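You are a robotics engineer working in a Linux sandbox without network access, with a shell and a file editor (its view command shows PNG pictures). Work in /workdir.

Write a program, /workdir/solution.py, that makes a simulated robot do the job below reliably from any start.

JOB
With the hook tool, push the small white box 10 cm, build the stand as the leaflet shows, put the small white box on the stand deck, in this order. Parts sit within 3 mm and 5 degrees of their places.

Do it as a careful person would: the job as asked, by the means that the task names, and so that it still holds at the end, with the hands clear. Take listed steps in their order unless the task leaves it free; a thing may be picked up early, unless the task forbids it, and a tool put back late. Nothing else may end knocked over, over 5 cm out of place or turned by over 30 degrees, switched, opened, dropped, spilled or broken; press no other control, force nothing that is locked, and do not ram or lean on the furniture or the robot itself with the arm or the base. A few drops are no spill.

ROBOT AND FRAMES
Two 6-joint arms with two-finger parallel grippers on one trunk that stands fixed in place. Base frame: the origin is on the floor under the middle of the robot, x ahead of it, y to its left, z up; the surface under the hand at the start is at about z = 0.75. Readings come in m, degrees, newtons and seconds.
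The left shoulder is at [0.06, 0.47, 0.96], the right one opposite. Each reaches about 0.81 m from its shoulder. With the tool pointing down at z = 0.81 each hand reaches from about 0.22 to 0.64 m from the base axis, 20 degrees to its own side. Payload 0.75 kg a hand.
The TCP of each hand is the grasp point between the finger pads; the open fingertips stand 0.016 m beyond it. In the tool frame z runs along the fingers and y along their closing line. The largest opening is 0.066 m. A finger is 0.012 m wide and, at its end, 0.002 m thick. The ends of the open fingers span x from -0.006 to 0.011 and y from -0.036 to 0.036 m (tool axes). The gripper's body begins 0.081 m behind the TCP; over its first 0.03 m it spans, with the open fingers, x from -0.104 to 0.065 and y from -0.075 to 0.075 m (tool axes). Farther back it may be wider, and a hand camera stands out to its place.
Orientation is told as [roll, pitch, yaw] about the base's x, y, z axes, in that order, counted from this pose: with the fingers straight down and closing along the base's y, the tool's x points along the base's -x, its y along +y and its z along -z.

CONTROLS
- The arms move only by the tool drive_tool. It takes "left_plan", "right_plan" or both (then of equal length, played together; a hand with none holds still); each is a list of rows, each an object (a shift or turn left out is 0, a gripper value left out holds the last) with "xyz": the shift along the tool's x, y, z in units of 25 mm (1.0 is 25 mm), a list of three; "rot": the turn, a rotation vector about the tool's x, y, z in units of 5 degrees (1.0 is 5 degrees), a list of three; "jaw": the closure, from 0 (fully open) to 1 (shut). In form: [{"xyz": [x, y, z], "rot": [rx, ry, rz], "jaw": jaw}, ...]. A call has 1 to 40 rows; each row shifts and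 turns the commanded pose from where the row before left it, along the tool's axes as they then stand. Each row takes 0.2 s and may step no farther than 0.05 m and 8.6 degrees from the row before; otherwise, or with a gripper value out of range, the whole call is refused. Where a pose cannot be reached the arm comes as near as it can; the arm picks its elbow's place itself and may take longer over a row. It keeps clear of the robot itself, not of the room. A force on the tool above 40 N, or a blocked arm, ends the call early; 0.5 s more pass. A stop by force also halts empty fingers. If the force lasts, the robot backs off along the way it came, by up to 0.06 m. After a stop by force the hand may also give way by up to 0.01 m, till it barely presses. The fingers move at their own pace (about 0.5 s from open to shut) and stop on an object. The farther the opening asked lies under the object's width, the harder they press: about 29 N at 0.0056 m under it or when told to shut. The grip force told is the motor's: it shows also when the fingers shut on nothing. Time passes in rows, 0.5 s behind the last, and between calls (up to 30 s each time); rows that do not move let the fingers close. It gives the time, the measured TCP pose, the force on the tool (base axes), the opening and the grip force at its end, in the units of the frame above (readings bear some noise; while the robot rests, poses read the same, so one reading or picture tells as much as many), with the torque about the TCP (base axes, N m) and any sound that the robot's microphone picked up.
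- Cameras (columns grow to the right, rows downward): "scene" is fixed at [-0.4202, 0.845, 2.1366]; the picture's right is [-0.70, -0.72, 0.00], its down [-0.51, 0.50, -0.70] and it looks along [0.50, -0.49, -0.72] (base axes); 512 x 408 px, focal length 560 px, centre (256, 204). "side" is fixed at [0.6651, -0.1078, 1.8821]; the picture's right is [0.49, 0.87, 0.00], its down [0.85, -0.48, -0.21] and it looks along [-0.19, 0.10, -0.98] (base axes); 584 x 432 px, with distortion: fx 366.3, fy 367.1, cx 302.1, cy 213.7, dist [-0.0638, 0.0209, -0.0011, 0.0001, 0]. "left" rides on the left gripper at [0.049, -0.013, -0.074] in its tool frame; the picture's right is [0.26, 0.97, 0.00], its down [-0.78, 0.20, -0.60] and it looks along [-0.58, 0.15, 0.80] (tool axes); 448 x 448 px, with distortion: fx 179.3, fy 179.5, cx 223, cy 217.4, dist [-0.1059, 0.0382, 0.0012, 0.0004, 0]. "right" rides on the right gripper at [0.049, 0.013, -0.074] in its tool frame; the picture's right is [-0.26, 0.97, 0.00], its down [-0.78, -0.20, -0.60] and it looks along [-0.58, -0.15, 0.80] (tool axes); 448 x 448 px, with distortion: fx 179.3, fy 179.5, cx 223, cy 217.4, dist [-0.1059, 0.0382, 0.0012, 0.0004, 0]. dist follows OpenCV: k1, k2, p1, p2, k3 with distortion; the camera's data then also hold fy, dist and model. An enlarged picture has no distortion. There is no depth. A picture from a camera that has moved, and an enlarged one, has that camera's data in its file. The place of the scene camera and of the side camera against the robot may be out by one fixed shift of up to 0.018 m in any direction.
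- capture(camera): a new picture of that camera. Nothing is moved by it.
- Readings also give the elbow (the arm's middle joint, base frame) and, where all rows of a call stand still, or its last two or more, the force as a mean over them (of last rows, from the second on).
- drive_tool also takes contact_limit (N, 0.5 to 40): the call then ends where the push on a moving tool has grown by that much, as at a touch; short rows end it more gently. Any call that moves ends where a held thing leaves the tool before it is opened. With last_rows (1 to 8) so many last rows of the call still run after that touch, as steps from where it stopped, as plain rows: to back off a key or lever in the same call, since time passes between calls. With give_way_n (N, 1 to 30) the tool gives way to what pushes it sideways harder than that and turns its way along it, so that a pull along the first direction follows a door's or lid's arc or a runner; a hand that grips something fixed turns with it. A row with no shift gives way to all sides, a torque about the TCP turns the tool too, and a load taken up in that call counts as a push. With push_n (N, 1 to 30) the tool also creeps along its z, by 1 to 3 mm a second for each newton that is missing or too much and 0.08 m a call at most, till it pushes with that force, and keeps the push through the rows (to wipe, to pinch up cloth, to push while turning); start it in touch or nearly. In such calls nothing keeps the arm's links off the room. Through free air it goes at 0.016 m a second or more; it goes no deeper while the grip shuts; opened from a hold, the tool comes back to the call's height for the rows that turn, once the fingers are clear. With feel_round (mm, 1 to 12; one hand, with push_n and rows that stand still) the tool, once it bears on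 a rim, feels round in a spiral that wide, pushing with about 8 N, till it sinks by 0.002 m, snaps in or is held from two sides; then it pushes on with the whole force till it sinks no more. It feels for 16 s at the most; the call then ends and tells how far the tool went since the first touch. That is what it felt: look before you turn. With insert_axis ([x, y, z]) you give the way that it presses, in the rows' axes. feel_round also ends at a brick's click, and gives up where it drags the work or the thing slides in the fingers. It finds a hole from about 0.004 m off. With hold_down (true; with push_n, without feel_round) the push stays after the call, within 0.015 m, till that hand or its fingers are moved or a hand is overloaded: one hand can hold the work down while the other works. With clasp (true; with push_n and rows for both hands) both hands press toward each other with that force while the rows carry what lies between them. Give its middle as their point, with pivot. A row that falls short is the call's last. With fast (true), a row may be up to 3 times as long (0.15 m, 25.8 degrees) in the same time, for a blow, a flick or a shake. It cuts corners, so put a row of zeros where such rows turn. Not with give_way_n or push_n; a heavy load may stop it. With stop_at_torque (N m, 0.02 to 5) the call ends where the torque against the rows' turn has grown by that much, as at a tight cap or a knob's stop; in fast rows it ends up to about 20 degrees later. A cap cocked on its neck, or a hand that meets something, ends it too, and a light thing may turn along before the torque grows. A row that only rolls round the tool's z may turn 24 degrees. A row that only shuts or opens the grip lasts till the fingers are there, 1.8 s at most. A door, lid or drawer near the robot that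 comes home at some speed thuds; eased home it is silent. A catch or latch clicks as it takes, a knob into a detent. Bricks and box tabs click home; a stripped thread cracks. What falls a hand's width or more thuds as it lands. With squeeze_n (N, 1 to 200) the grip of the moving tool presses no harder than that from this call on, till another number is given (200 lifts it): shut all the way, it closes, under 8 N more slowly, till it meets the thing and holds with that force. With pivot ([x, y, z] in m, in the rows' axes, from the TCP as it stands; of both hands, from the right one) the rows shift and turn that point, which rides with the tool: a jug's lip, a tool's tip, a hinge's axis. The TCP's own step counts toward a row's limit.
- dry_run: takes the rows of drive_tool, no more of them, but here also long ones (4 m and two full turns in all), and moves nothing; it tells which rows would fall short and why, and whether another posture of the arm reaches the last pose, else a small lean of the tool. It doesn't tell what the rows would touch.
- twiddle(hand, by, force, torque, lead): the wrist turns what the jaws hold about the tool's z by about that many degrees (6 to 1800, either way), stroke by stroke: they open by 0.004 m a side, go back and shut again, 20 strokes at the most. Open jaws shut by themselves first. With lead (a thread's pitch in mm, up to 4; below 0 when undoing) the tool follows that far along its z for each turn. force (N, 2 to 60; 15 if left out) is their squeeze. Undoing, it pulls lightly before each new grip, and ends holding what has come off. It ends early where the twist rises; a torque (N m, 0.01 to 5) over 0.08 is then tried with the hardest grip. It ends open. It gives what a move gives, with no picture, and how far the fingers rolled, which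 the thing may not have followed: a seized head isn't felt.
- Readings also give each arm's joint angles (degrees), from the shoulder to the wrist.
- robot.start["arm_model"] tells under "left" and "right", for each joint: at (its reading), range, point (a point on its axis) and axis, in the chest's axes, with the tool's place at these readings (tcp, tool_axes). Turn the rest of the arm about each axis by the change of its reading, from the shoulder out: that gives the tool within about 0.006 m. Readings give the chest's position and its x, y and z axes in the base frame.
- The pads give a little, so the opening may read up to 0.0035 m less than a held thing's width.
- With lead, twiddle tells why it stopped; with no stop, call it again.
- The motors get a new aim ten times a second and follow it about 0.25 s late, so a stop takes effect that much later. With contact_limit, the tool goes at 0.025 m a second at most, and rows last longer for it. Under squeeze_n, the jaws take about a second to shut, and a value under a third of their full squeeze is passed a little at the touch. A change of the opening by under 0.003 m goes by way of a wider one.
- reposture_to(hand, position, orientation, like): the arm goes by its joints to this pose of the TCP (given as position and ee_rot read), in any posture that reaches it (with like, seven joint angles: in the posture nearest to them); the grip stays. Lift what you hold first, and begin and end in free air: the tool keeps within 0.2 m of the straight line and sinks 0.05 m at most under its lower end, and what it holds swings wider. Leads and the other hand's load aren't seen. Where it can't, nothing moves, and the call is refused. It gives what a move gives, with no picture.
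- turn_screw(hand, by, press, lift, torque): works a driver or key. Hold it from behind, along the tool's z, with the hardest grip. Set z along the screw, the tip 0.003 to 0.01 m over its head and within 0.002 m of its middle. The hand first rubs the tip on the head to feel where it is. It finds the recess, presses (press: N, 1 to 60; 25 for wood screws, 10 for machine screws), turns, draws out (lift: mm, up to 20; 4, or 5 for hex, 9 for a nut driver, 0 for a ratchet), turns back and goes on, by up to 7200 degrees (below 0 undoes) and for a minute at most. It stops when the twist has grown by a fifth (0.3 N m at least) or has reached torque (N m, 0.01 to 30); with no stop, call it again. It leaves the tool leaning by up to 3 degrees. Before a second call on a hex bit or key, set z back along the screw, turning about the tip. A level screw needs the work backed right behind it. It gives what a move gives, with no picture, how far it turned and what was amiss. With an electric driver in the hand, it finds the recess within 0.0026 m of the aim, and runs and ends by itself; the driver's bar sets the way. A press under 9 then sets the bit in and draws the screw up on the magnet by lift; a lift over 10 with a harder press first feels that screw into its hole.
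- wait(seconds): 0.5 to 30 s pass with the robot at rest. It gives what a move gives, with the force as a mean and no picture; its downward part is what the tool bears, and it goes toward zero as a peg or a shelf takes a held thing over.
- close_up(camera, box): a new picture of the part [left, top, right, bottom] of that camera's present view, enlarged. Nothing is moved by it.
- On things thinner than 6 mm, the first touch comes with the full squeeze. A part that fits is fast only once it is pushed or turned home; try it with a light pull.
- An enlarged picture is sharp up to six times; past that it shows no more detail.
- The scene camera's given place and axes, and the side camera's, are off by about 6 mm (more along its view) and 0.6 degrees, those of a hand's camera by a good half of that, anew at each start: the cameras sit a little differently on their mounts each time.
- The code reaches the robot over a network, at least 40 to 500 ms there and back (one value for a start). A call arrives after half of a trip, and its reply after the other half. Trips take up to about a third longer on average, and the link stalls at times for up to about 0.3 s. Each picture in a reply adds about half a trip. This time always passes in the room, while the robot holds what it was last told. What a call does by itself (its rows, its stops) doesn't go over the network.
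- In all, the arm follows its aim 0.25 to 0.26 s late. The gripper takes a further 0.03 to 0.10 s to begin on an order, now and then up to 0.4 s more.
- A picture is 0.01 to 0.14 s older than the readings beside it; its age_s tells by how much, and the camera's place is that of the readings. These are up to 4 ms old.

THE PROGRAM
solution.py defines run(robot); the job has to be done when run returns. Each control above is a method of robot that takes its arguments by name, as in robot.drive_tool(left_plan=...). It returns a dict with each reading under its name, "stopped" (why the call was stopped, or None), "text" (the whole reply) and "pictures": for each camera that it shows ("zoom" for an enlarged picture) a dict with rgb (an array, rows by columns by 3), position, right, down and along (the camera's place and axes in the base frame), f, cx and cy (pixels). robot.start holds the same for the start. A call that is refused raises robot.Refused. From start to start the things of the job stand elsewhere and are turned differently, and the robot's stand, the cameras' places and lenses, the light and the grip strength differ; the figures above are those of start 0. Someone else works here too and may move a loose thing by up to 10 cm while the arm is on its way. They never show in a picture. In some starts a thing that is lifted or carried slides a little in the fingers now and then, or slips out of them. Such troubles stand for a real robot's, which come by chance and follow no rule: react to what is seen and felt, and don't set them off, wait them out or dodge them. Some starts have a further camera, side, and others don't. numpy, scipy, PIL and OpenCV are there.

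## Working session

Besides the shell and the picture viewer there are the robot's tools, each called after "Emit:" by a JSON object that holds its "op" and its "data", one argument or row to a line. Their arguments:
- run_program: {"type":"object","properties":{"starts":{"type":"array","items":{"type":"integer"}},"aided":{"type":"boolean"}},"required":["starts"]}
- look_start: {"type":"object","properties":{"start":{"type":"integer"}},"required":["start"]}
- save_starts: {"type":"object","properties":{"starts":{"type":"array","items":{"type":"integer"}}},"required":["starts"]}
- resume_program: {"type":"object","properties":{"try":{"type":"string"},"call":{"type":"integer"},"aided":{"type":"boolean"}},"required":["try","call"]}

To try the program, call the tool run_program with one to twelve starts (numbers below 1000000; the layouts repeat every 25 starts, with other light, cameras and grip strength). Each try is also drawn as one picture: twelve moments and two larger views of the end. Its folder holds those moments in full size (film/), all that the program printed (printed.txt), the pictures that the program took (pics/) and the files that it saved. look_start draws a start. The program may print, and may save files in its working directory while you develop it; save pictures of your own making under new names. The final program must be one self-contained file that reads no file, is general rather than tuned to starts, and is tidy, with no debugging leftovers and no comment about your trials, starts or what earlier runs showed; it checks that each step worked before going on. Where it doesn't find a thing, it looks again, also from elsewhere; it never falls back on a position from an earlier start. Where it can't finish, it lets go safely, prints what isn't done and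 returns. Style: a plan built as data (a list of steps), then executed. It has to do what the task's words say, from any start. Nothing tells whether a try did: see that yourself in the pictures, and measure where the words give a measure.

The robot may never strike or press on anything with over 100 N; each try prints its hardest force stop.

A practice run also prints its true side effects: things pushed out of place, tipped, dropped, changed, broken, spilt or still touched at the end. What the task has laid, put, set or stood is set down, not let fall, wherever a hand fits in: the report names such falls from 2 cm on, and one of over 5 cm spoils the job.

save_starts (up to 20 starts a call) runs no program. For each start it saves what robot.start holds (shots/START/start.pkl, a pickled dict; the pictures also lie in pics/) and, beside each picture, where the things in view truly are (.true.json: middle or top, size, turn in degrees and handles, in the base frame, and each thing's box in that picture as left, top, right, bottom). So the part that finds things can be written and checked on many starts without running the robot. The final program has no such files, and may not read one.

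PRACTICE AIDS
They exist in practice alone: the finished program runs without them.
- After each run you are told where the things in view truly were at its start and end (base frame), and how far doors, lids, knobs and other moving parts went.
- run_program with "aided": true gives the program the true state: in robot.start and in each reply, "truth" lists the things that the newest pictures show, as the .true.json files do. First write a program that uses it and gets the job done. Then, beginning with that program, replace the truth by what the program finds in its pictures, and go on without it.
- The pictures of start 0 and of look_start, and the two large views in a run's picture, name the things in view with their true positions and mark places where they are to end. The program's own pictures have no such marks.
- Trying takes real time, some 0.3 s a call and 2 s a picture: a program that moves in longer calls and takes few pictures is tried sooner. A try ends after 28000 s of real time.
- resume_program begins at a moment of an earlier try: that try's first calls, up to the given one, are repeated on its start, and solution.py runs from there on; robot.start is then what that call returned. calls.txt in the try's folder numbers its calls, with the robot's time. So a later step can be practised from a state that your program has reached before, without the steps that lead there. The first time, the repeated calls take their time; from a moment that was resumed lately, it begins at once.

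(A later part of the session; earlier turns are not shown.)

```bash
cd /workdir; sed -n 1020,1500p solution.py
```

```text
# ---------------------------------------------------------------- the bench: free ways and looks

SURE, LIKELY = 0.62, 0.5
OVER_GEAR = TABLE + 0.09
TRUNK = [block((0.06, -0.6, 0.775), (0.186, 0.6, 0.837))] + [upright((0.06, y), 0.8, 1.0, 0.09) for y in (-0.47, 0.47)]
FIRST_JOINTS = [(0,) * 6, (1, 0, 0, 0, 0, 0), (0, 1, 1, 1, 1, 1), (1, 1, 1, 0, 0, 0), (0, 0, 0, 1, 1, 1)]
SPOTS = [np.array([x, y, TABLE]) for x in (0.27, 0.5, 0.73) for y in (-0.5, -0.25, 0, 0.25, 0.5)]


class Bench:
    """The two arms and all that is known of the things on the table."""

    def __init__(self, robot):
        self.link = Link(robot)
        self.arms = self.left, self.right = Arm(self.link, "left"), Arm(self.link, "right")
        self.base = Thing("base", BASE, (0.45, 0.04), 2, knobs=knob_grips(SOCKETS, SOCKET_TOP - 0.004, 0.021))
        self.box = Thing("box", BOX, (0.66, 0.3), 4, RESTING, BOX_GRIPS, squeeze=11)
        self.hook = Thing("hook", HOOK, (0.7, 0.28), 1, LARGE, HOOK_GRIPS, 0.021, knobs=HOOK_KNOBS)
        self.deck = Thing("deck", DECK, (0.48, -0.3), 1, LOOSE, DECK_GRIPS, 0.01,
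                          knobs=knob_grips(PINS.values(), PIN_TOP + 0.001, 0.005))
        self.legs = [Thing("leg", LEG, (0.4, 0.4), ROUND, STANDING, rod_grips(0.047, 0.0166, 0.062, 0.028), 0.005)
                     for _ in SOCKETS]
        self.posts = {colour: Thing(f"{colour} post", post_shape(colour), (0.32, -0.24), ROUND, STANDING,
                                    rod_grips(body - 0.004, 0.0148, body + 0.013), 0.002, colour=colour)
                      for colour, body in POST_BODIES.items()}
        self.trays = [Thing("tray", LEG_TRAY, (0.38, 0.38), 2), Thing("tray", TRAY, (0.38, -0.38), 2)]
        self.leaflet = Thing("leaflet", LEAFLET, (0.72, -0.24), 1, LARGE)
        self.things = [self.base, self.trays[0], *self.legs, self.box, self.hook,
                       self.leaflet, self.deck, self.trays[1], *self.posts.values()]
        self.push_origin = None

    @property
    def floor(self):
        """The height over which the hands travel; it lies higher while some thing could be anywhere."""
        return TABLE if all(thing.known for thing in self.things) else OVER_GEAR

    @property
    def field(self):
        """Two corners of the part of the table that the job's things take up; beyond lie its edge and other gear."""
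        points = np.vstack([cover(thing.shape, thing.home)[:, :2] for thing in self.things])
        return points.min(0) - (0, 0.02), points.max(0) + 0.04

    def headroom(self, balls):
        """How far each set of balls is from the gear that may stand beyond the field."""
        low, high = self.field
        inside = np.minimum(balls[..., 1] - low[1], (high - balls[..., :2]).min(-1))
        return np.maximum(balls[..., 2] - balls[..., 3] - OVER_GEAR, inside + 0.02).min(-1)

    def other(self, arm):
        return self.right if arm is self.left else self.left

    def holder(self, thing):
        return next((arm for arm in self.arms if arm.load is thing), None)

    def bodies(self, arm, apart=()):
        """What is in the way of an arm and of its camera."""
        other = self.other(arm)
        if other.load:
            other.load.pose = other.tool @ other.hold
        bodies = [(thing.shape, thing.pose) for thing in self.things
                  if thing.known and thing not in (arm.load, *apart) and not thing.stands_on(arm.load)]
        berth = [Balls(other.balls(other.joints) + (0, 0, 0, 0.025))] * (other not in apart)
        return bodies + [([solid], pose()) for solid in TRUNK + berth]

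    def gaps(self, arm, path, apart=(), opening=None, floor=TABLE):
        """The gaps from an arm and its load to each body, the table and other gear, at each set of joint angles."""
        balls, gear = np.array([arm.balls(joints, opening) for joints in path]), np.full(len(path), np.inf)
        if arm.load and arm.load not in apart:
            load = np.array([cover(arm.load.shape, arm.forward(joints) @ arm.hold) for joints in path])
            balls, gear = np.hstack([balls, load]), self.headroom(load)
        return np.c_[gaps_to(balls, self.bodies(arm, apart)), (balls[..., 2] - balls[..., 3]).min(1) - floor, gear]

    def room(self, thing, frames, apart=()):
        """The gap from a thing to the nearest other thing or to the border of the field, at each of some poses."""
        bodies = [(other.shape, other.pose) for other in self.things
                  if other.known and other not in (thing, *apart) and not other.stands_on(thing)]
        balls = np.array([cover(thing.shape, frame) for frame in frames])
        gaps, (low, high) = gaps_to(balls, bodies + [(TRUNK, pose(0.01 * X))]), self.field
        return np.c_[gaps, balls[..., :2].mean(1) - low, high - (balls[..., :2] + balls[..., 3:]).max(1)].min(1)

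    def route(self, arm, tool):
        """A path of the joints to a pose, as high over the things as it takes to clear them; None if there is none.

        Where the direct ones are tight, the waist or the wrist turns before or after the other joints.
        """
        ends, routes = (arm.joints, arm.backward(tool)), []
        for first, height in itertools.product(FIRST_JOINTS, (0, 0.87, 0.92, 0.97, 1.03, 1.12)):
            up, over = (arm.raised(joints, height) for joints in ends)
            corners = np.array([ends[0], up, np.where(first, over, up), over, ends[1]])
            marks = np.r_[0, np.cumsum(length(np.diff(corners, axis=0) * (1, 1, 0.8, 0.5, 0.5, 0.5)) + 1e-9)]
            gone = marks[-1] * eased(2 + int(marks[-1] / (2.8 * DEG if arm.load else 4.2 * DEG)))
            path = np.array([np.interp(gone, marks, column) for column in corners.T]).T
            gaps = self.gaps(arm, path, floor=self.floor).min(1)
            wanted = np.minimum(0.03, min(gaps[0], gaps[-1], 0.02) - 0.003 + 0.1 * np.minimum(gone, marks[-1] - gone))
            routes.append(((gaps - wanted).min(), gaps.min(), path))
            if routes[-1][0] > 0:
                break
        _, gap, path = max(routes, key=lambda route: route[0])
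        return path if gap > min(0.003, gaps[0] - 0.001) else None

    def go(self, arm, tool, detour=True):
        """Move a hand to a pose by a free way, if need be by way of its parking place."""
        path = self.route(arm, tool)
        if path is None and detour:
            self.park(arm)
            path = self.route(arm, tool)
        if path is None:
            raise Failed(f"the {arm.side} arm has no free way")
        arm.trim = np.zeros(3)
        arm.follow(path)
        arm.anchor()

    def park(self, arm):
        """Take a hand out of the way, without tilting its load."""
        axes = turn(-arm.joints[0] * Z) @ arm.tool[:3, :3] if arm.load else attitude(0, 10 * DEG)
        rest = pose(np.array([0.36 if arm.load else 0.27, 0.46 * arm.sign, 1.04]) + HAND * axes[:, 2] * (1, 1, 0), axes)
        if length(arm.tool[:3, 3] - rest[:3, 3]) > 0.06:
            self.go(arm, rest, detour=False)

    def viewpoints(self, arm, point, reach):
        """Joint angles at which the camera faces a point from a distance, with room round the hand."""
        tools = []
        for yaw, tilt, roll in itertools.product(range(-90, 91, 30), range(-15, 61, 15), (-25, 0, 25)):
            axes = attitude(bearing(point - arm.shoulder) + yaw * DEG, tilt * DEG, roll * DEG)
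            sight = arm.mount[:3, 3] + reach * unit(np.array([-0.15, 0.1 * arm.sign, 1]))
            tools.append(pose(point - axes @ sight, axes))
        views = [arm.backward(tool) for tool in tools if arm.leeway(tool) > 4 * DEG]
        gaps = self.gaps(arm, views, floor=self.floor).min(1) if views else []
        return [view for view, gap in zip(views, gaps) if gap > 0.025]

    def face(self, arm, points, reach, slant, apart, used):
        """Bring a camera to where it sees most of some points, from about a distance and a slant.

        It shuns the directions of the eyes in used, and adds its own. Tells whether there is such a place.
        """
        middle, bodies = points.mean(0), self.bodies(arm, apart)
        points = points[::1 + len(points) // 40]
        views = []
        for farther in (0, 0.06, 0.12, 0.2, 0.3, 0.4):
            if len(views) < 25:
                views += self.viewpoints(arm, middle, reach + farther)
        if not views:
            return False
        tools = [arm.forward(view) for view in views]
        eyes = np.array([place(tool, arm.mount[:3, 3]) for tool in tools])
        costs = (abs(np.arccos(unit(eyes - middle)[:, 2]) - slant) + 2 * length(eyes - middle)
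                 + 0.12 * length(views - arm.joints)
                 + sum(0.6 * (unit(eyes - middle) @ unit(eye - middle) > np.cos(25 * DEG)) for eye in used))
        blinds = finger_blinds(arm.opening)
        ranked = sorted(np.argsort(costs)[:25],
                        key=lambda k: costs[k] + 2.5 * hidden(points, eyes[k], bodies + [(blinds, tools[k])]).mean())
        for index in ranked:
            if self.route(arm, tools[index]) is not None:
                if length(views[index] - arm.joints) > 3 * DEG:
                    self.go(arm, tools[index])
                used.append(eyes[index])
                return True
        return False

    def sight(self, arm, thing, guess=None, span=0.0):
        """Fit a thing in an enlarged picture from where the arm stands; tells whether it is there or within a span."""
        guess = thing.pose if guess is None else guess
        picture = arm.picture(surround(thing.shape, guess, 0.015 + span))
        bodies = self.bodies(arm, [thing]) + ([(arm.load.shape, arm.tool @ arm.hold)] if arm.load else [])
        starts = [guess] + (guesses(thing.shape, thing.stances, picture, thing.middle, span, 6) if span else [])
        found = max((thing.seen(start, picture, bodies) for start in starts), key=lambda found: found.quality)
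        moved = length(place(found.pose, thing.centre) - place(guess, thing.centre))
        there = found.quality >= (SURE if moved > 0.003 or not thing.known else LIKELY)
        if there:
            thing.pose, thing.picture = found.pose, picture
        return there

    def looker(self, point):
        """The free arm that is nearer to a point; the other one makes way, unless it has a load."""
        arm = min(self.arms, key=lambda arm: length(point - arm.shoulder) + 0.3 * length(point - arm.tool[:3, 3])
                  + bool(arm.load))
        if not self.other(arm).load:
            self.park(self.other(arm))
        return arm

    def view(self, thing, guess, used, span=0.0):
        """Go and see whether a thing is about at a pose."""
        arm = self.looker(place(guess, thing.centre))
        return (self.face(arm, cover(thing.shape, guess)[:, :3], 0.16 + thing.radius, thing.slant, [thing], used)
                and self.sight(arm, thing, guess, span))

    def seek(self, thing, spot, used):
        """Go and search round a spot; returns the poses at which a thing seems to be."""
        arm, span = self.looker(spot), 0.15
        ring = spot + span * np.array([heading(angle * DEG) for angle in range(0, 360, 30)])
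        disc = np.vstack([ring, (ring + spot) / 2])
        if not self.face(arm, disc, 0.3 + thing.radius / 2, thing.slant, self.things, used):
            return []
        picture = arm.picture(np.vstack([ring + (ring - spot) * 4 * thing.radius, ring + thing.radius * Z]))
        bodies, areas, hopes = self.bodies(arm, [thing]), self.areas(thing, spot, span), []
        twins = [body for body in bodies if body[0] is thing.shape]
        for (middle, reach), (stance, fold) in itertools.product(areas, thing.stances):
            stances = [(shifted(stance, (middle[2] - TABLE) * Z), fold)]
            fits = [thing.seen(guess, picture, bodies, tries=1)
                    for guess in guesses(thing.shape, stances, picture, middle, reach, 8)
                    if all(distance(place(guess, thing.centre), *twin) > 0.005 for twin in twins)]
            hopes.append(max(fits, key=lambda found: found.quality, default=Fit(None)))
        hopes.sort(key=lambda found: -found.quality)
        return [thing.unspun(found.pose) for found in hopes if found.quality > (0.42 if thing.colour else 0.55)]

    def areas(self, thing, spot, span):
        """The middles and spans of where a thing may rest near a spot: on the table or on top of other things."""
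        if thing.radius > 0.06:
            return [(spot + height * Z, span) for height in ((0, 0.035, 0.07) if thing.fallen else (0,))]
        tops = [place(each.pose, top * Z) for each, top in ((self.deck, DECK_TOP), (self.base, BASE_TOP)) if each.known]
        return [(top, 0.06) for top in tops if thing.home is not None and length(top - spot) < 0.2] + [(spot, span)]

    def confirm(self, thing):
        """See whether a thing is still about where it was: past a load, else from one or two sides."""
        used = []
        return thing.known and (any(self.sight(arm, thing) for arm in self.arms if arm.load)
                                or any(self.view(thing, thing.pose, used) for _ in range(2)))

    def look(self, thing):
        """Bring a thing's pose up to date: look where it was, then round there, then all over the table."""
        if self.confirm(thing):
            return
        if thing.support:
            self.look(thing.support)
            if self.confirm(thing):
                return
        last, used = np.r_[thing.middle[:2], TABLE], []
        thing.lose()
        for arm in self.arms:
            if arm.load:
                self.park(arm)
        spots = [last] + sorted(SPOTS, key=lambda spot: length(spot - last))
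        for index, spot in enumerate(spots[:10] + spots):
            thing.fallen |= index >= 10 and bool(thing.grips)
            if any(self.view(thing, guess, used[-1:]) for guess in self.seek(thing, spot, used)):
                return
        raise Failed(f"the {thing.name} is nowhere to be seen")


# ---------------------------------------------------------------- calibration

def adjust(bench, sightings):
    """Fit joint offsets, camera mounts and the base's place to sightings of the base; returns the misfit."""
    doubt = np.r_[0.05, 0.05, 0.2, np.tile([0.02, 0.01, 0.01] + [0.05] * 3 + [0.003] * 3 + [0.006] * 3, 2)]
    start = flat(*bench.base.pose[:2, 3], bearing(bench.base.pose[:, 0]))

    def residuals(x):
        x = x * doubt
        bench.base.pose = start @ flat(*x[:3], z=0)
        for arm, own in zip(bench.arms, x[3:].reshape(2, 12)):
            arm.offsets, arm.mount = own[:6], arm.nominal_mount @ twist(own[6:])
        misses = [untwist(inverse(bench.base.pose) @ arm.forward(read + arm.offsets) @ arm.mount @ seen)
                  / (length(seen[:3, 3]) / 0.22) ** 2 for arm, read, seen in sightings]
        return (np.array(misses) / ([0.0003] * 3 + [0.002] * 3)).ravel(), 1.0

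    x = solve(residuals, np.zeros(len(doubt)), (1e4, 1e4, 30, 8, 5))
    return np.sqrt(np.mean(residuals(x)[0] ** 2))


def sight_base(bench, arm, middle):
    """Fit the base in a new picture of an arm that may be some degrees out."""
    base = bench.base
    picture = arm.picture(middle + np.c_[SQUARE, [0] * 4] * (0.11 if base.known else 0.2))
    found = refit(BASE, base.pose, LOOSE, picture, base.pose) if base.known else Fit(None)
    if found.quality < 0.8:
        fits = [refit(BASE, guess, LOOSE, picture, guess)
                for guess in guesses(BASE, base.stances, picture, middle, 0.14, 3)]
        found = max(fits + [found], key=lambda found: found.quality)
    if found.quality < 0.7 or found.shown < 0.5:
        return None
    if base.known and found.pose[:3, 0] @ base.pose[:3, 0] < 0:
        found.pose = found.pose @ spin(np.pi)
    return picture, found.pose


def calibrate(bench):
    """Show the base to both cameras from many postures, and learn how far the readings are out."""
    base, sightings = bench.base, []
    base.lose()
    for arm in bench.arms:
        arm.offsets, arm.mount = np.zeros(6), arm.nominal_mount
    spots = [base.middle] + [np.array([x, y, TABLE]) for x in (0.45, 0.3, 0.6) for y in (0.04, -0.2, 0.28)]
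    for arm in (bench.right, bench.left):
        bench.park(bench.other(arm))
        visited, count = [], 0
        while count < 7:
            if len(visited) > 18:
                raise Failed(f"the {arm.side} camera doesn't find the base")
            middle = base.middle if base.known else spots[len(visited) % len(spots)]
            views = bench.viewpoints(arm, middle, 0.25 if count else 0.34)
            if count:
                view = max(views, key=lambda view: length((view - visited) * (3, 2, 2, 1, 1.5, 0.8)).min())
            else:
                view = min(views, key=lambda view: arm.forward(view)[2, 2] + 0.03 * length(view - arm.joints)
                           + sum(length(view - other) < 0.5 for other in visited))
            bench.go(arm, arm.forward(view))
            visited.append(view)
            seen = sight_base(bench, arm, middle)
            if seen:
                picture, base.pose = seen
                sightings.append((arm, arm.joints - arm.offsets, inverse(picture.camera) @ base.pose))
                count += 1
                if adjust(bench, sightings) > 3:
                    raise Failed("the views of the base don't agree")


# ---------------------------------------------------------------- taking and putting

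IN_HAND = (0.006, 0.0006, 0.006, 0.1, 0.2, 0.03)
SLIPS = ([pose(0.012 * way) for way in (Z, -Z, X, -X, Z - X / 2, 2 * Z - X)]
         + [pose(axes=turn(sign * angle * DEG * Y)) for angle in range(15, 91, 15) for sign in (1, -1)])
PECKS = [0.00065 * np.sqrt(k) * heading(137.5 * k * DEG) for k in (0, *range(15))]  # evenly spread on a disc


def approach(tool, grip):
    """The poses by which the open hand comes to a grip: above it, beside it and on it."""
    beside = tool @ pose(grip.entry * X)
    return beside @ pose(-0.045 * Z), beside, tool


def merits(bench, arm, paths, apart, opening):
    """How well an arm can pass through each of some equally long lists of poses; -inf where it can't."""
    leeways = np.array([min(map(arm.leeway, path)) for path in paths])
    result, open_ways = np.full(len(paths), -np.inf), np.flatnonzero(leeways > 0)
    if len(open_ways):
        joints = np.array([[arm.backward(tool) for tool in paths[index]] for index in open_ways])
        gaps = bench.gaps(arm, joints.reshape(-1, 6), [*apart, bench.other(arm)], opening)
        gaps = gaps.reshape(*joints.shape[:2], -1).min(1)
        merit = (0.25 * np.log(np.minimum(leeways[open_ways] / (25 * DEG), 1)) - 40 * np.maximum(0.012 - gaps, 0).sum(1)
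                 - abs(joints[:, -1]) @ (0, 0, 0, 0.1, 0, 0.04))
        result[open_ways] = np.where(gaps.min(1) > -0.001, merit, -np.inf)
    return result


def ways(bench, thing, frames, grips=None):
    """For each arm and grip that can hold a thing at one of some poses: the merit and the best tool pose."""
    found = {}
    for arm, grip in itertools.product(bench.arms, grips or thing.grips):
        tools = [frame @ turning @ grip.tool for frame in frames for turning in thing.spins]
        paths = [(shifted(tool, 0.03 * Z), *approach(tool, grip)) for tool in tools]
        merit = merits(bench, arm, paths, [thing], grip.opening) - grip.cost / 2
        if merit.max() > -np.inf:
            found[arm, grip] = merit.max(), tools[merit.argmax()]
    return found


def ease(bench, thing, frame, other, **changes):
    """How well a thing could be gripped at a pose, with the hands empty and another thing changed."""
    supposed = copy.copy(bench)
    supposed.arms = supposed.left, supposed.right = [copy.copy(arm) for arm in bench.arms]
    supposed.left.load = supposed.right.load = None
    supposed.things = [replace(other, **changes) if each is other else each for each in bench.things]
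    return max((merit for merit, _ in ways(supposed, thing, [frame]).values()), default=-np.inf)


def places(bench, thing, near, gap=0.012):
    """Free poses to which a thing can be lowered, tilted as at the pose near; those that move it least come first."""
    middle, steps = place(near, thing.centre), [0.002 * k * abs(k) + 0.015 * k for k in range(-10, 11)]
    yaws = [0] if thing.fold == ROUND and near[2, 2] > 0.9 else np.arange(-180, 180, 12) * DEG
    moves = sorted(itertools.product(steps, steps, yaws), key=lambda move: length(move * np.r_[1, 1, thing.radius / 2]))
    for first in range(0, len(moves), 100):
        frames = [shifted(turned(near, yaw * Z, middle), (x, y, 0)) for x, y, yaw in moves[first:first + 100]]
        for frame in itertools.compress(frames, bench.room(thing, frames) > gap):
            if bench.room(thing, [shifted(frame, height * Z) for height in (0.04, 0.08, 0.12)]).min() > gap:
                yield frame


def see_hold(bench, arm):
    """See how the load sits in the fingers, where it may have slid or swivelled; tells whether that is clear."""
    thing, pad, guess, bodies = arm.load, arm.tool @ pose(PAD), arm.tool @ arm.hold, bench.bodies(arm)
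    if not arm.holds:
        raise Failed(f"the {thing.name} has left the fingers")
    picture = arm.picture(surround(thing.shape, guess, 0.014))
    found = refit(thing.shape, guess, IN_HAND, picture, pad, bodies)
    for slip in SLIPS:
        if found.quality < 0.76:
            other = refit(thing.shape, pad @ slip @ inverse(pad) @ guess, IN_HAND, picture, pad, bodies, 1)
            if other.quality > found.quality + 0.08 and other.hits > 0.9 * found.hits:
                found = other
    if found.quality > 0.52:
        arm.hold = inverse(arm.tool) @ found.pose
    thing.pose = arm.tool @ arm.hold
    return found.quality > 0.52


def check_hold(bench, arm, play=20 * DEG):
    before = arm.hold
    if not see_hold(bench, arm):
        raise Failed(f"it isn't clear how the {arm.load.name} is held")
    if length(turn_vector(inverse(before) @ arm.hold)) > play:
        raise Failed(f"the {arm.load.name} has swivelled in the fingers")


def take(bench, arm, thing, grip, tool):
    """Shut a hand on a thing, after a last look at it from close by."""
    hold = inverse(tool) @ thing.pose
    bench.park(bench.other(arm))
    arm.open_to(WIDEST)
    bench.go(arm, approach(tool, grip)[0])
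    if not bench.sight(arm, thing):
        raise Failed(f"the {thing.name} isn't seen where it was")
    _, beside, tool = approach(thing.pose @ inverse(hold), grip)
    arm.open_to(grip.opening)
    arm.glide(beside @ pose(-0.004 * Z), 0.006)
    arm.settle(beside, 0.001)
    if grip.entry:
        arm.nudge(tool)
    arm.load, arm.grip, arm.hold = thing, grip, shifted(hold, place(inverse(arm.tool), tool[:3, 3]) * (1, 0, 1))
    thing.rest_on(None)
    thing.fallen = False
    arm.shut(thing.squeeze)
    if not arm.holds:
        raise Failed(f"the fingers have missed the {thing.name}")


def lift(bench, arm):
    """Draw the load straight up out of its place; if it doesn't hang true it is put back, unless it would topple."""
    start, hold, slim = arm.tool, arm.hold, arm.load.fold == ROUND
    arm.rise(0.03, 0.004)
    try:
        check_hold(bench, arm, (20 if slim else 10) * DEG)
    except Failed:
        if arm.holds and not slim:
            arm.glide(start, 0.003)
            arm.hold = hold
            release(arm)
        raise


def release(arm):
    """Open the fingers and take them away from the load."""
    thing, grip = arm.load, arm.grip
    thing.pose = arm.tool @ arm.hold
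    if not arm.holds:
        thing.lose()
        thing.fallen = grip not in thing.knobs
    arm.load = None
    above, beside, _ = approach(arm.tool, grip)
    arm.open_to(grip.opening)
    if grip.entry:
        arm.glide(beside, 0.004)
    arm.glide(above, 0.006)
    arm.open_to(WIDEST)


def drag(bench, thing, shift):
    """Draw a thing over the table by its leading knob, raised a little and with a finger behind it."""
    tools, options, way = [thing.pose @ grip.tool for grip in thing.knobs], [], unit(shift)
    paths = [(*approach(tool, grip), shifted(tool, shift)) for tool, grip in zip(tools, thing.knobs)]
    for arm in bench.arms:
        reach = merits(bench, arm, paths, [thing], thing.knobs[0].opening)
        options += [(merit - grip.cost + 10 * (tool[:3, 3] - thing.middle) @ way + 1.5 * (tool[:3, 1] @ way) ** 2,
                     arm, grip, tool) for merit, grip, tool in zip(reach, thing.knobs, tools)]
    merit, arm, grip, tool = max(options, key=lambda option: option[0])
    if merit == -np.inf:
        raise Failed(f"no hand can reach the {thing.name}")
    take(bench, arm, thing, grip, tool)
    start = arm.tool
    for step, pace in ((0.004 * Z, 0.002), (shift + 0.004 * Z, 0.005), (shift, 0.002)):
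        arm.glide(shifted(start, step), pace)
    release(arm)
    bench.look(thing)


def draw_near(bench, thing):
    """Draw a thing that is out of reach toward the nearer shoulder, by a way that is free."""
    homeward = bearing(min((arm.shoulder - thing.middle for arm in bench.arms), key=length))
    shifts = np.array([way * heading(homeward + skew * DEG)
                       for way in (0.02, 0.035, 0.05) for skew in range(-60, 61, 20)])
    room = bench.room(thing, [shifted(thing.pose, shift) for shift in shifts])
    drag(bench, thing, shifts[np.argmax(shifts @ heading(homeward) + 5 * np.minimum(room, 0.01))])


def fetch(bench, thing, goals, grips=None):
    """Take up a thing so that it can be brought to one of some poses, if need be after setting it down elsewhere.

    Where grips are given, it ends up in one of these.
    """
    for _ in range(4):
        if bench.holder(thing):
```

```bash
cd /workdir; sed -n 1500,1800p solution.py
```

```text
        if bench.holder(thing):
            break
        bench.look(thing)
        stop, picks, puts = None, ways(bench, thing, [thing.pose]), ways(bench, thing, goals, grips)
        if thing.knobs and not picks:
            draw_near(bench, thing)
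            continue
        if not picks or not puts:
            raise Failed(f"no hand can reach the {thing.name}" + (" at its place" if picks else ""))
        if not picks.keys() & puts.keys():
            stop, puts = stopover(bench, thing, picks, puts)
        arm, grip = max(picks.keys() & puts.keys(), key=lambda key: picks[key][0] + puts[key][0])
        take(bench, arm, thing, grip, picks[arm, grip][1])
        lift(bench, arm)
        if stop is not None:
            lay(bench, arm, best_goal(bench, arm, [stop]))
    if not bench.holder(thing):
        raise Failed(f"the {thing.name} doesn't come to lie as it should")
    return bench.holder(thing)


def stopover(bench, thing, picks, puts):
    """A free place at which a thing can pass from one of some grips to one of some others, and the ways there."""
    for stop in itertools.islice(places(bench, thing, thing.pose), 0, 4000, 7):
        there = ways(bench, thing, [stop])
        if there.keys() & picks.keys() and any(there[key][0] > -1.3 for key in there.keys() & puts.keys()):
            return stop, there
    raise Failed(f"no grip takes the {thing.name} to its place")


def carry_merits(bench, arm, frames):
    """How well an arm can bring its load to each of some poses, and let go there."""
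    paths = [approach(frame @ inverse(arm.hold), arm.grip) for frame in frames]
    return merits(bench, arm, paths, [arm.load], arm.grip.opening)


def best_goal(bench, arm, goals):
    """The one of some poses, or of their turns that look alike, to which an arm brings its load best."""
    frames = [goal @ turning for goal in goals for turning in arm.load.spins]
    merit = carry_merits(bench, arm, frames)
    if merit.max() == -np.inf:
        raise Failed(f"the {arm.load.name} can't be brought to its place as it is held")
    return frames[merit.argmax()]


def lay(bench, arm, goal):
    """Set the load down at a pose."""
    bench.park(bench.other(arm))
    bench.go(arm, shifted(goal, 0.025 * Z) @ inverse(arm.hold))
    see_hold(bench, arm)
    tool = goal @ inverse(arm.hold)
    arm.glide(shifted(tool, 0.008 * Z), 0.004)
    with contextlib.suppress(Failed):
        arm.settle(shifted(tool, 0.005 * Z), 0.001)
    arm.glide(shifted(tool, -0.002 * Z), 0.002)
    release(arm)


def carry(bench, thing, goals, grips=None):
    """Take a thing to the best of some poses, which is returned."""
    arm = fetch(bench, thing, goals, grips)
    goal = best_goal(bench, arm, goals)
    lay(bench, arm, goal)
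    return goal


def set_aside(bench, arm):
    """Set the load down where it came from, else near there or near the hand, at worst tilted as it is.

    A leg stands only in its tray.
    """
    thing, held = arm.load, pose(axes=(arm.tool @ arm.hold)[:3, :3])
    slim, balls = thing.fold == ROUND, cover(thing.shape, held)
    proper = [stance for stance, _ in thing.stances[thing.shape is LEG:]]
    tilted = [shifted(held, (0.002 + (balls[:, 3] - balls[:, 2]).max()) * Z)]

    def spots(near, stances):
        level = flat(*near[:2, 3], bearing(near[:, 0]))
        return zip(*(itertools.islice(places(bench, thing, level @ stance), 0, 2000, 7 if slim else 1)
                     for stance in stances))

    choices = itertools.chain([[thing.home]] * slim, spots(thing.home, proper), spots(arm.tool, proper),
                              spots(arm.tool, tilted))
    for frame in itertools.chain.from_iterable(choices):
        if carry_merits(bench, arm, [frame @ turning for turning in thing.spins]).max() > -np.inf:
            lay(bench, arm, best_goal(bench, arm, [frame]))
            return bench.look(thing)
    raise Failed(f"there is no room for the {thing.name}")


def watch(bench, arm, thing):
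    """See whether a thing is still about where it was; where the load hides it, the other hand goes to look."""
    seen = bench.confirm(thing)
    bench.park(bench.other(arm))
    return seen


def bring(bench, arm, target, plan):
    """Carry the load over a target, and see that this hasn't been moved meanwhile.

    plan gives the poses that the load is to take there; they are returned in the target's frame.
    """
    for wary in (True, True, False):
        known, frames = target.pose, plan()
        tool = frames[0] @ inverse(arm.hold)
        bench.park(bench.other(arm))
        bench.go(arm, arm.forward(arm.raised(arm.backward(tool), tool[2, 3] + max(0.08, arm.load.radius / 2))))
        check_hold(bench, arm)
        if not wary or watch(bench, arm, target) and length((target.pose - known)[:3, 3]) < 0.008:
            return [inverse(known) @ frame for frame in frames]
        bench.park(arm)
        bench.look(target)


def sits(thing, home, play):
    """Whether a thing was last seen at a home on its support: 3 mm up or down and a play sideways at most."""
    balls = cover(thing.shape, thing.local)
    misses = min((balls - cover(thing.shape, home @ turning) for turning in thing.spins), key=np.linalg.norm)
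    return abs(misses[:, 2]).max() < 0.003 and length(misses[:, :2]).max() < play


def check_seat(bench, arm, thing, support, home):
    """See that a thing that was just let go sits at a home on a support; in doubt, look again from farther off."""
    thing.rest_on(support)
    bench.sight(arm, support)
    if bench.sight(arm, thing) and sits(thing, home, 0.005):
        return
    thing.local = home
    for each in (support, thing):
        bench.look(each)
    thing.rest_on(support)
    if not sits(thing, home, 0.007):
        thing.rest_on(None)
        raise Failed(f"the {thing.name} doesn't sit at its place")


def seat(bench, thing, support, homes, depth, forces=()):
    """Put a part at one of its homes on a support, where it sinks by a depth; press it with forces till it clicks."""
    arm = fetch(bench, thing, [support.pose @ home for home in homes])
    home, = bring(bench, arm, support, lambda: [best_goal(bench, arm, [support.pose @ home for home in homes])])

    def tool(above, offset=0.0):
        return shifted(support.pose @ home, above * Z + offset) @ inverse(arm.hold)

    def height():
        return (arm.tool - tool(0))[2, 3]

    def peck(offset):
        """Try to put the part on at an offset; tells whether it went home."""
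        arm.settle(tool(depth + 0.002, offset), 0.0006, place(arm.hold, feet))
        arm.glide(tool(depth - 0.006, offset), 0.002)
        if height() > depth - 0.003:
            return False
        arm.glide(tool(0, offset), 0.002)
        for force in forces:
            if not link.clicked and -0.004 < height() < (0.008 if force <= 4 else 0.003):
                arm.press(tool(0, offset), force, foot())
        return link.clicked if forces else height() < 0.003

    def foot():
        return (support.pose @ home)[:3, 3]

    link, feet = bench.link, np.c_[SOCKETS, [0] * 4] * (thing.fold != ROUND)
    link.clicked = False
    arm.glide(tool(depth + 0.025))
    for offset in PECKS:
        arm.glide(tool(depth + 0.008), 0.005)
        arm.nudge(tool(depth + 0.006))
        if not watch(bench, arm, support):
            raise Failed(f"the {support.name} isn't seen where it was")
        check_hold(bench, arm)
        if peck(offset):
            break
    else:
        raise Failed(f"the {thing.name} doesn't go on")
    arm.press(shifted(arm.tool, -0.001 * Z), 2, foot())
    release(arm)
    if forces and not link.clicked:
        raise Failed(f"the {thing.name} has come loose again")
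    check_seat(bench, arm, thing, support, home)


# ---------------------------------------------------------------- the steps of the job

PUSH, ELBOW_ROOM = 0.105, 0.21
AWAY = pose(9 * Z)
ON_EDGE = turned(pose(BOX_SIDE * X), -55 * DEG * Y, BOX_SIDE / 2 * X)
DECK_HOMES = [flat(0, 0, yaw, SOCKET_TOP - SPIGOT + SHOULDER) for yaw in (0, np.pi)]
CONTACTS = ([flat(0, y, yaw * DEG, 0) for y, yaw in ((0.135, 0), (0.11, 0), (0.135, 180))]
            + [flat(x, 0, yaw * DEG, 0) for x in (0.28, 0.385) for yaw in (90, -90)])


def survey(bench):
    """Find the things whose place isn't known."""
    for thing in bench.things:
        if not thing.known:
            bench.look(thing)
        if thing.home is None:
            thing.home = thing.pose


def box_ease(bench, box_pose, hook_pose):
    return ease(bench, bench.box, box_pose, bench.hook, local=hook_pose)


def pushed(bench):
    return np.zeros(3) if bench.push_origin is None else bench.box.middle - bench.push_origin


def strokes(bench):
    """Ways to push the box the rest of its way: a merit and the hook's poses above, before, midway and after."""
    box, hook, found = bench.box, bench.hook, []
    middle = box.pose[:3, 3]
    gone, site = pushed(bench), bench.base.pose[:3, 3] + base_shift(bench)
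    for skew in np.arange(0, 360, 15) * DEG:
        yaw = bearing(box.pose[:, 0]) + skew
        way, corner = heading(yaw), abs(np.sin(2 * skew))
        left = np.sqrt(max(0, (gone @ way) ** 2 - gone @ gone + PUSH ** 2)) - gone @ way
        track = [flat(*(middle + share * left * way)[:2], yaw) for share in (0.3, 0.6, 1)]
        gap = bench.room(box, track, [hook]).min() - 0.015 * corner
        if gap < 0.003:
            continue
        outward = min((track[-1][:3, 3] - arm.shoulder for arm in bench.arms), key=length)
        overshot = shifted(track[-1], 0.012 * heading(bearing(outward)))
        grips = max(box_ease(bench, overshot, AWAY), min(-3, 3 - 10 * length(outward)))
        undone = max(0, PUSH - 0.003 - length((track[-1] - box.home)[:3, 3]))
        crowding = max(0, ELBOW_ROOM - length(track[-1][:3, 3] - site))
        merit = grips - 0.5 * corner + 20 * min(gap, 0.02) - 10 * (left + undone + crowding)
        for contact, lean, slope, height in itertools.product(CONTACTS, range(-24, 25, 8), (-12, 0, 12), (0.03, 0.04)):
            tilted = pose(axes=turn(slope * DEG * X) @ turn(lean * DEG * Y)) @ inverse(contact)
            touch = flat(*(middle - (BOX_SIDE / 2 + PIPE) * way)[:2], yaw, TABLE + height) @ tilted
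            balls = cover(HOOK, touch)
            if (balls[:, 2] - balls[:, 3]).min() > TABLE + 0.004:
                back = -(0.018 + 0.014 * corner) * way
                found.append((merit - (abs(lean) + 2 * abs(slope)) / 150 - 10 * height,
                              [shifted(touch, shift) for shift in (back + 0.07 * Z, back, left / 2 * way, left * way)]))
    return found


def best_stroke(bench, holds):
    """The best of the ways to push, and the best of some holds for it; a hold has an arm, a pose and a merit."""
    options = strokes(bench)
    frames = [frame for _, stroke in options for frame in stroke]
    room = bench.room(bench.hook, frames, [bench.box]).reshape(-1, 4).min(1) if options else []
    options = [(merit + 30 * min(gap, 0.02), stroke) for (merit, stroke), gap in zip(options, room) if gap > 0.004]
    best = (-np.inf, None, None)
    for key, (arm, hold, ease) in holds.items():
        paths = [[frame @ inverse(hold) for frame in stroke] for _, stroke in options]
        reach = merits(bench, arm, paths, [bench.hook, bench.box], 2 * PIPE)
        best = max([best] + [(ease + own + merit, key, stroke) for own, (merit, stroke) in zip(reach, options)],
                   key=lambda option: option[0])
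    return best[1:]


def take_hook(bench):
    """Take the hook with a grip that suits a stroke; while there is none, draw the hook nearer."""
    hook = bench.hook
    bench.look(hook)
    for _ in range(3):
        picks = ways(bench, hook, [hook.pose])
        holds = {(arm, grip): (arm, inverse(grip.tool), merit) for (arm, grip), (merit, _) in picks.items()}
        pick, _ = best_stroke(bench, holds)
        if pick:
            arm, grip = pick
            take(bench, arm, hook, grip, picks[pick][1])
            lift(bench, arm)
            return arm
        draw_near(bench, hook)
    raise Failed("no grip on the hook suits a free way to push the box")


def held_stroke(bench, arm):
    """The poses of the hook before, midway and after the best stroke, as an arm holds it."""
    _, stroke = best_stroke(bench, {arm: (arm, arm.hold, 0)})
    if not stroke:
        raise Failed("there is no free way to push the box")
    return stroke[1:]


def sweep(bench, arm, before, midway, after):
    """Lower the hook behind the box and push through poses of the tool; the last bit goes by a look at the box."""
    box, travel = bench.box, 2 * (after - midway)[:3, 3]
    way, rest = unit(travel), min(0.02, length(travel) / 3)
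    for height in (0.06, 0.01):
        arm.glide(shifted(before, height * Z))
    arm.settle(before, 0.002)
    arm.glide(shifted(after, -rest * way), 0.004)
    box.pose = shifted(box.pose, travel - rest * way)
    if bench.sight(arm, box, span=0.03) or bench.view(box, box.pose, [], span=0.03):
        rest = np.clip(PUSH - length(pushed(bench)), 0, 0.04)
        after = shifted(after, ((arm.tool - after)[:3, 3] @ way + rest) * way)
    box.pose = shifted(box.pose, rest * way)
    bench.park(bench.other(arm))
    arm.glide(after, 0.002)
    arm.nudge(after)
    arm.glide(shifted(after, -0.015 * way))
    arm.rise(0.07)


def push_box(bench):
    """Push the box till it has gone its way; the way counts anew if the box isn't where the hook left it."""
```

```bash
cd /workdir; sed -n 1800,2070p solution.py
```

```text
    """Push the box till it has gone its way; the way counts anew if the box isn't where the hook left it."""
    box = bench.box
    for _ in range(5):
        expected = box.middle
        bench.look(box)
        if length(box.middle - expected) > 0.04:
            bench.push_origin = None
        if length(pushed(bench)) > PUSH - 0.003:
            box.home = box.pose
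            return
        arm = bench.holder(bench.hook) or take_hook(bench)
        stroke = bring(bench, arm, box, lambda: held_stroke(bench, arm))
        if bench.push_origin is None:
            bench.push_origin = box.middle
        sweep(bench, arm, *(box.pose @ frame @ inverse(arm.hold) for frame in stroke))
    raise Failed("the box doesn't go far enough")


def lay_hook(bench):
    """Lay the hook down well within reach, as near to its home as it leaves the box and the base's way free."""
    hook, box = bench.hook, bench.box
    free, shift = box_ease(bench, box.pose, AWAY), base_shift(bench)
    if not (bench.holder(hook) or hinders(bench, hook, shift) or box_ease(bench, box.pose, hook.pose) < free - 0.6):
        return
    arm = fetch(bench, hook, [hook.pose])
    for loss, gap in ((0.1, 0.012), (0.5, 0.006)):
        for frame in places(bench, hook, hook.home, gap):
            if (carry_merits(bench, arm, [frame]) > -0.8 - loss and track_gap(bench, hook, frame, shift) > 2 * gap
                    and box_ease(bench, box.pose, frame) >= free - loss
                    and ways(bench, hook, [shifted(frame, 0.01 * X)])):
                lay(bench, arm, frame)
                return bench.look(hook)
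    raise Failed("there is no room for the hook")


def return_hook(bench):
    """Lay the hook back at its home, or as near to it as the hands reach."""
    hook = bench.hook
    spots = itertools.chain([hook.home], places(bench, hook, hook.home, 0.005))
    home = next((frame for frame in spots if ways(bench, hook, [frame])), hook.home)
    for _ in range(3):
        if not bench.holder(hook) and any(length(cover(HOOK, hook.pose) - cover(HOOK, frame)).max() < play
                                          for frame, play in ((hook.home, 0.04), (home, 0.015))):
            return
        carry(bench, hook, [home])
        bench.look(hook)
    raise Failed("the hook isn't back at its place")


def farness(bench, point):
    return max(length((point - arm.shoulder)[:2]) for arm in bench.arms)


def base_track(bench, shift):
    """Poses through which the base may swing while it is drawn."""
    return [shifted(bench.base.pose, share * shift) @ spin(share * yaw * DEG)
            for share in np.linspace(0.2, 1, 5) for yaw in (-35, 0, 35)]


def small_things(bench):
    return [bench.box, *bench.posts.values()]


def base_shift(bench):
    """The shift that takes the base to a free place that both hands reach; zero if they reach it already."""
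    base, nearest = bench.base, bench.field[0][0] + 0.05
    limit, options = max(0.55, farness(bench, nearest * X) + 0.015), []
    if farness(bench, base.middle) < limit + 0.02:
        return np.zeros(3)
    for x, y in itertools.product(nearest + np.arange(0, 0.13, 0.015), np.arange(-0.075, 0.08, 0.015)):
        spot = np.array([x, y, TABLE])
        shift = spot - base.pose[:3, 3]
        if farness(bench, spot) < limit:
            options.append((12 * min(bench.room(base, base_track(bench, shift)).min(), 0.03) - 0.1 * length(shift)
                            + 1.5 * min(ELBOW_ROOM, *(length(thing.middle - spot) for thing in small_things(bench)))
                            - 4 * max(farness(bench, spot), 0.53), shift))
    return max(options, key=lambda option: option[0])[1]


def track_gap(bench, thing, frame, shift):
    return gaps_to(cover(thing.shape, frame), [(BASE, each) for each in base_track(bench, shift)]).min()


def hinders(bench, thing, shift):
    """Whether a thing is in the way of the base's shift or, with none, would be hard to grip beside the stand."""
    if shift.any():
        return track_gap(bench, thing, thing.pose, shift) < 0.005 and bool(ways(bench, thing, [thing.pose]))
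    return ease(bench, thing, thing.pose, bench.base, shape=STAND) < ease(bench, thing, thing.pose, bench.base) - 0.4


def move_away(bench, thing, shift):
    """Set a thing down at a free place that is clear of the base's way."""
    spots = (frame for frame in places(bench, thing, thing.home, 0.025)
             if track_gap(bench, thing, frame, shift) > 0.015 + thing.radius and ways(bench, thing, [frame]))
    stand = {"shape": STAND, "local": shifted(bench.base.pose, shift)}
    spot = max(itertools.islice(spots, 8), key=lambda frame: ease(bench, thing, frame, bench.base, **stand))
    carry(bench, thing, [spot])
    bench.look(thing)
    thing.home = thing.pose


def draw_base(bench):
    """Draw the base by its leading socket to where both hands reach it, moving small things out of its way."""
    for _ in range(5):
        if base_shift(bench).any():
            bench.look(bench.base)
        shift = base_shift(bench)
        for thing in small_things(bench):
            if bench.holder(thing) or hinders(bench, thing, shift):
                move_away(bench, thing, shift)
        if not shift.any():
            return
        drag(bench, bench.base, shift)
    raise Failed("the base doesn't come within reach")


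def fit_leg(bench, index):
    """Press a leg into the free socket that is farthest away."""
    base = bench.base
    if not bench.holder(bench.legs[index]):
        draw_base(bench)
    taken = [leg.local[:2, 3] for leg in bench.legs if leg.support]
    homes = [pose((*at, SOCKET_TOP - SPIGOT)) for at in SOCKETS if all(length(other - at) > 0.02 for other in taken)]
    home = max(homes, key=lambda home: length((base.pose @ home)[:3, 3] - bench.left.shoulder))
    seat(bench, bench.legs[index], base, [home], SPIGOT, (4, 8, 12, 18))


def fit_deck(bench):
    seat(bench, bench.deck, bench.base, DECK_HOMES, LEG_TOP - SHOULDER)


def fit_post(bench, colour):
    home = pose((*PINS[colour], DECK_TOP))
    seat(bench, bench.posts[colour], bench.deck, [home], PIN_TOP - DECK_TOP, (2, 4, 6, 8, 11))


def check_deck(bench):
    """Put the deck on again if the work on it has raised it off the legs."""
    deck, used = bench.deck, []
    for _ in range(3 * (deck.support is bench.base)):
        if bench.view(deck, deck.pose, used) and sits(deck, DECK_HOMES[0], np.inf):
            return
    fit_deck(bench)


def right_box(bench):
    """While the box's lid isn't on top, set the box down on an edge so that it settles on the next face."""
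    box = bench.box
    for _ in range(5):
        frame = tipped(box)
        if frame is None:
            return
        spots = itertools.islice(places(bench, box, flat(*frame[:2, 3]), 0.04), 0, 3000, 11)
        goals = [spot @ ON_EDGE for spot in spots if bench.room(box, [spot @ pose(BOX_SIDE / 2 * X)]) > 0.02]
        box.pose, box.fold = frame, 1
        box.grips = [replace(grip, tool=spin(yaw * DEG) @ grip.tool) for grip in BOX_GRIPS for yaw in range(0, 360, 90)]
        try:
            box.pose = carry(bench, box, goals, box.grips[::4]) @ inverse(ON_EDGE)
        finally:
            box.fold, box.grips = 4, BOX_GRIPS
        bench.look(box)
    raise Failed("the box doesn't come to stand upright")


def put_box(bench):
    box, deck, middle = bench.box, bench.deck, pose((0, -0.004, DECK_TOP))
    if not bench.holder(box):
        bench.look(box)
        if box_ease(bench, box.pose, AWAY) == -np.inf and box.pose[2, 3] < TABLE + 0.01:
            bench.push_origin = None
            push_box(bench)
        lay_hook(bench)
        right_box(bench)
    arm = fetch(bench, box, [deck.pose @ middle])
    home, = bring(bench, arm, deck, lambda: [best_goal(bench, arm, [deck.pose @ middle])])
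    lay(bench, arm, deck.pose @ home)
    check_seat(bench, arm, box, deck, home)
    if tipped(box) is not None:
        raise Failed("the box lies on its side")


def clear_hands(bench):
    """Park both arms; one of them may have to wait for the other."""
    with contextlib.suppress(Failed):
        bench.park(bench.left)
    bench.park(bench.right)
    bench.park(bench.left)


# ---------------------------------------------------------------- the plan

PLAN = [
    ("clear the hands", clear_hands),
    ("calibrate the arms", calibrate),
    ("find the things", survey),
    ("push the box with the hook", push_box),
    ("lay the hook down", lay_hook),
    ("draw the base within reach", draw_base),
    *[(f"press leg {index + 1} into the base", fit_leg, index) for index in range(len(SOCKETS))],
    ("put the deck on the legs", fit_deck),
    *[(f"press the {colour} post on its pin", fit_post, colour) for colour in PINS],
    ("see that the deck still sits", check_deck),
    ("put the box on the deck", put_box),
    ("put the hook back", return_hook),
    ("clear the hands", clear_hands),
]


def back_off(bench, arm):
    """Bring a hand clear of the things; what it has lost or was only drawing is to be sought anew."""
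    thing, arm.trim = arm.load, np.zeros(3)
    if thing and (not arm.holds or arm.grip in thing.knobs):
        release(arm)
        thing.lose()
    elif thing:
        arm.rise(0.03, 0.004)
    elif bench.gaps(arm, [arm.joints], floor=bench.floor).min() < 0.015:
        arm.glide(arm.tool @ pose(-0.04 * Z), 0.006)
        arm.open_to(WIDEST)


def recover(bench, afresh):
    """After a failure, bring the hands clear of the things; to start afresh, also park them and set loads down."""
    for arm in bench.arms:
        with contextlib.suppress(Failed):
            back_off(bench, arm)
    if afresh:
        with contextlib.suppress(Failed):
            clear_hands(bench)
        for arm in bench.arms:
            if arm.load:
                set_aside(bench, arm)


def give_up(bench):
    """Lower each load till it all but touches, let go of it and clear the hands."""
    for arm in bench.arms:
        if arm.load:
            tools = [shifted(arm.tool, -drop * Z) for drop in np.arange(0, 0.5, 0.003)]
            touching = bench.gaps(arm, list(map(arm.backward, tools))).min(1) < 0.003
            arm.glide(tools[touching.argmax()], 0.004)
            release(arm)
    clear_hands(bench)


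def attempt(bench, words, action, *arguments):
    """Do a step, trying again whatever goes wrong; tells whether it is done."""
    for failures in range(6):
        try:
            if failures and bench.base.home is not None:
                survey(bench)
            action(bench, *arguments)
            return True
        except Exception as trouble:
            print(f"Trying to {words}: {trouble}.")
            recover(bench, afresh=failures % 2)
    return False


def run(robot):
    bench = Bench(robot)
    for index, step in enumerate(PLAN):
        if not attempt(bench, *step):
            attempt(bench, "let go", give_up)
            print("Not done:", "; ".join(words for words, *_ in PLAN[index:-1]))
            return
    print("Done.")
```

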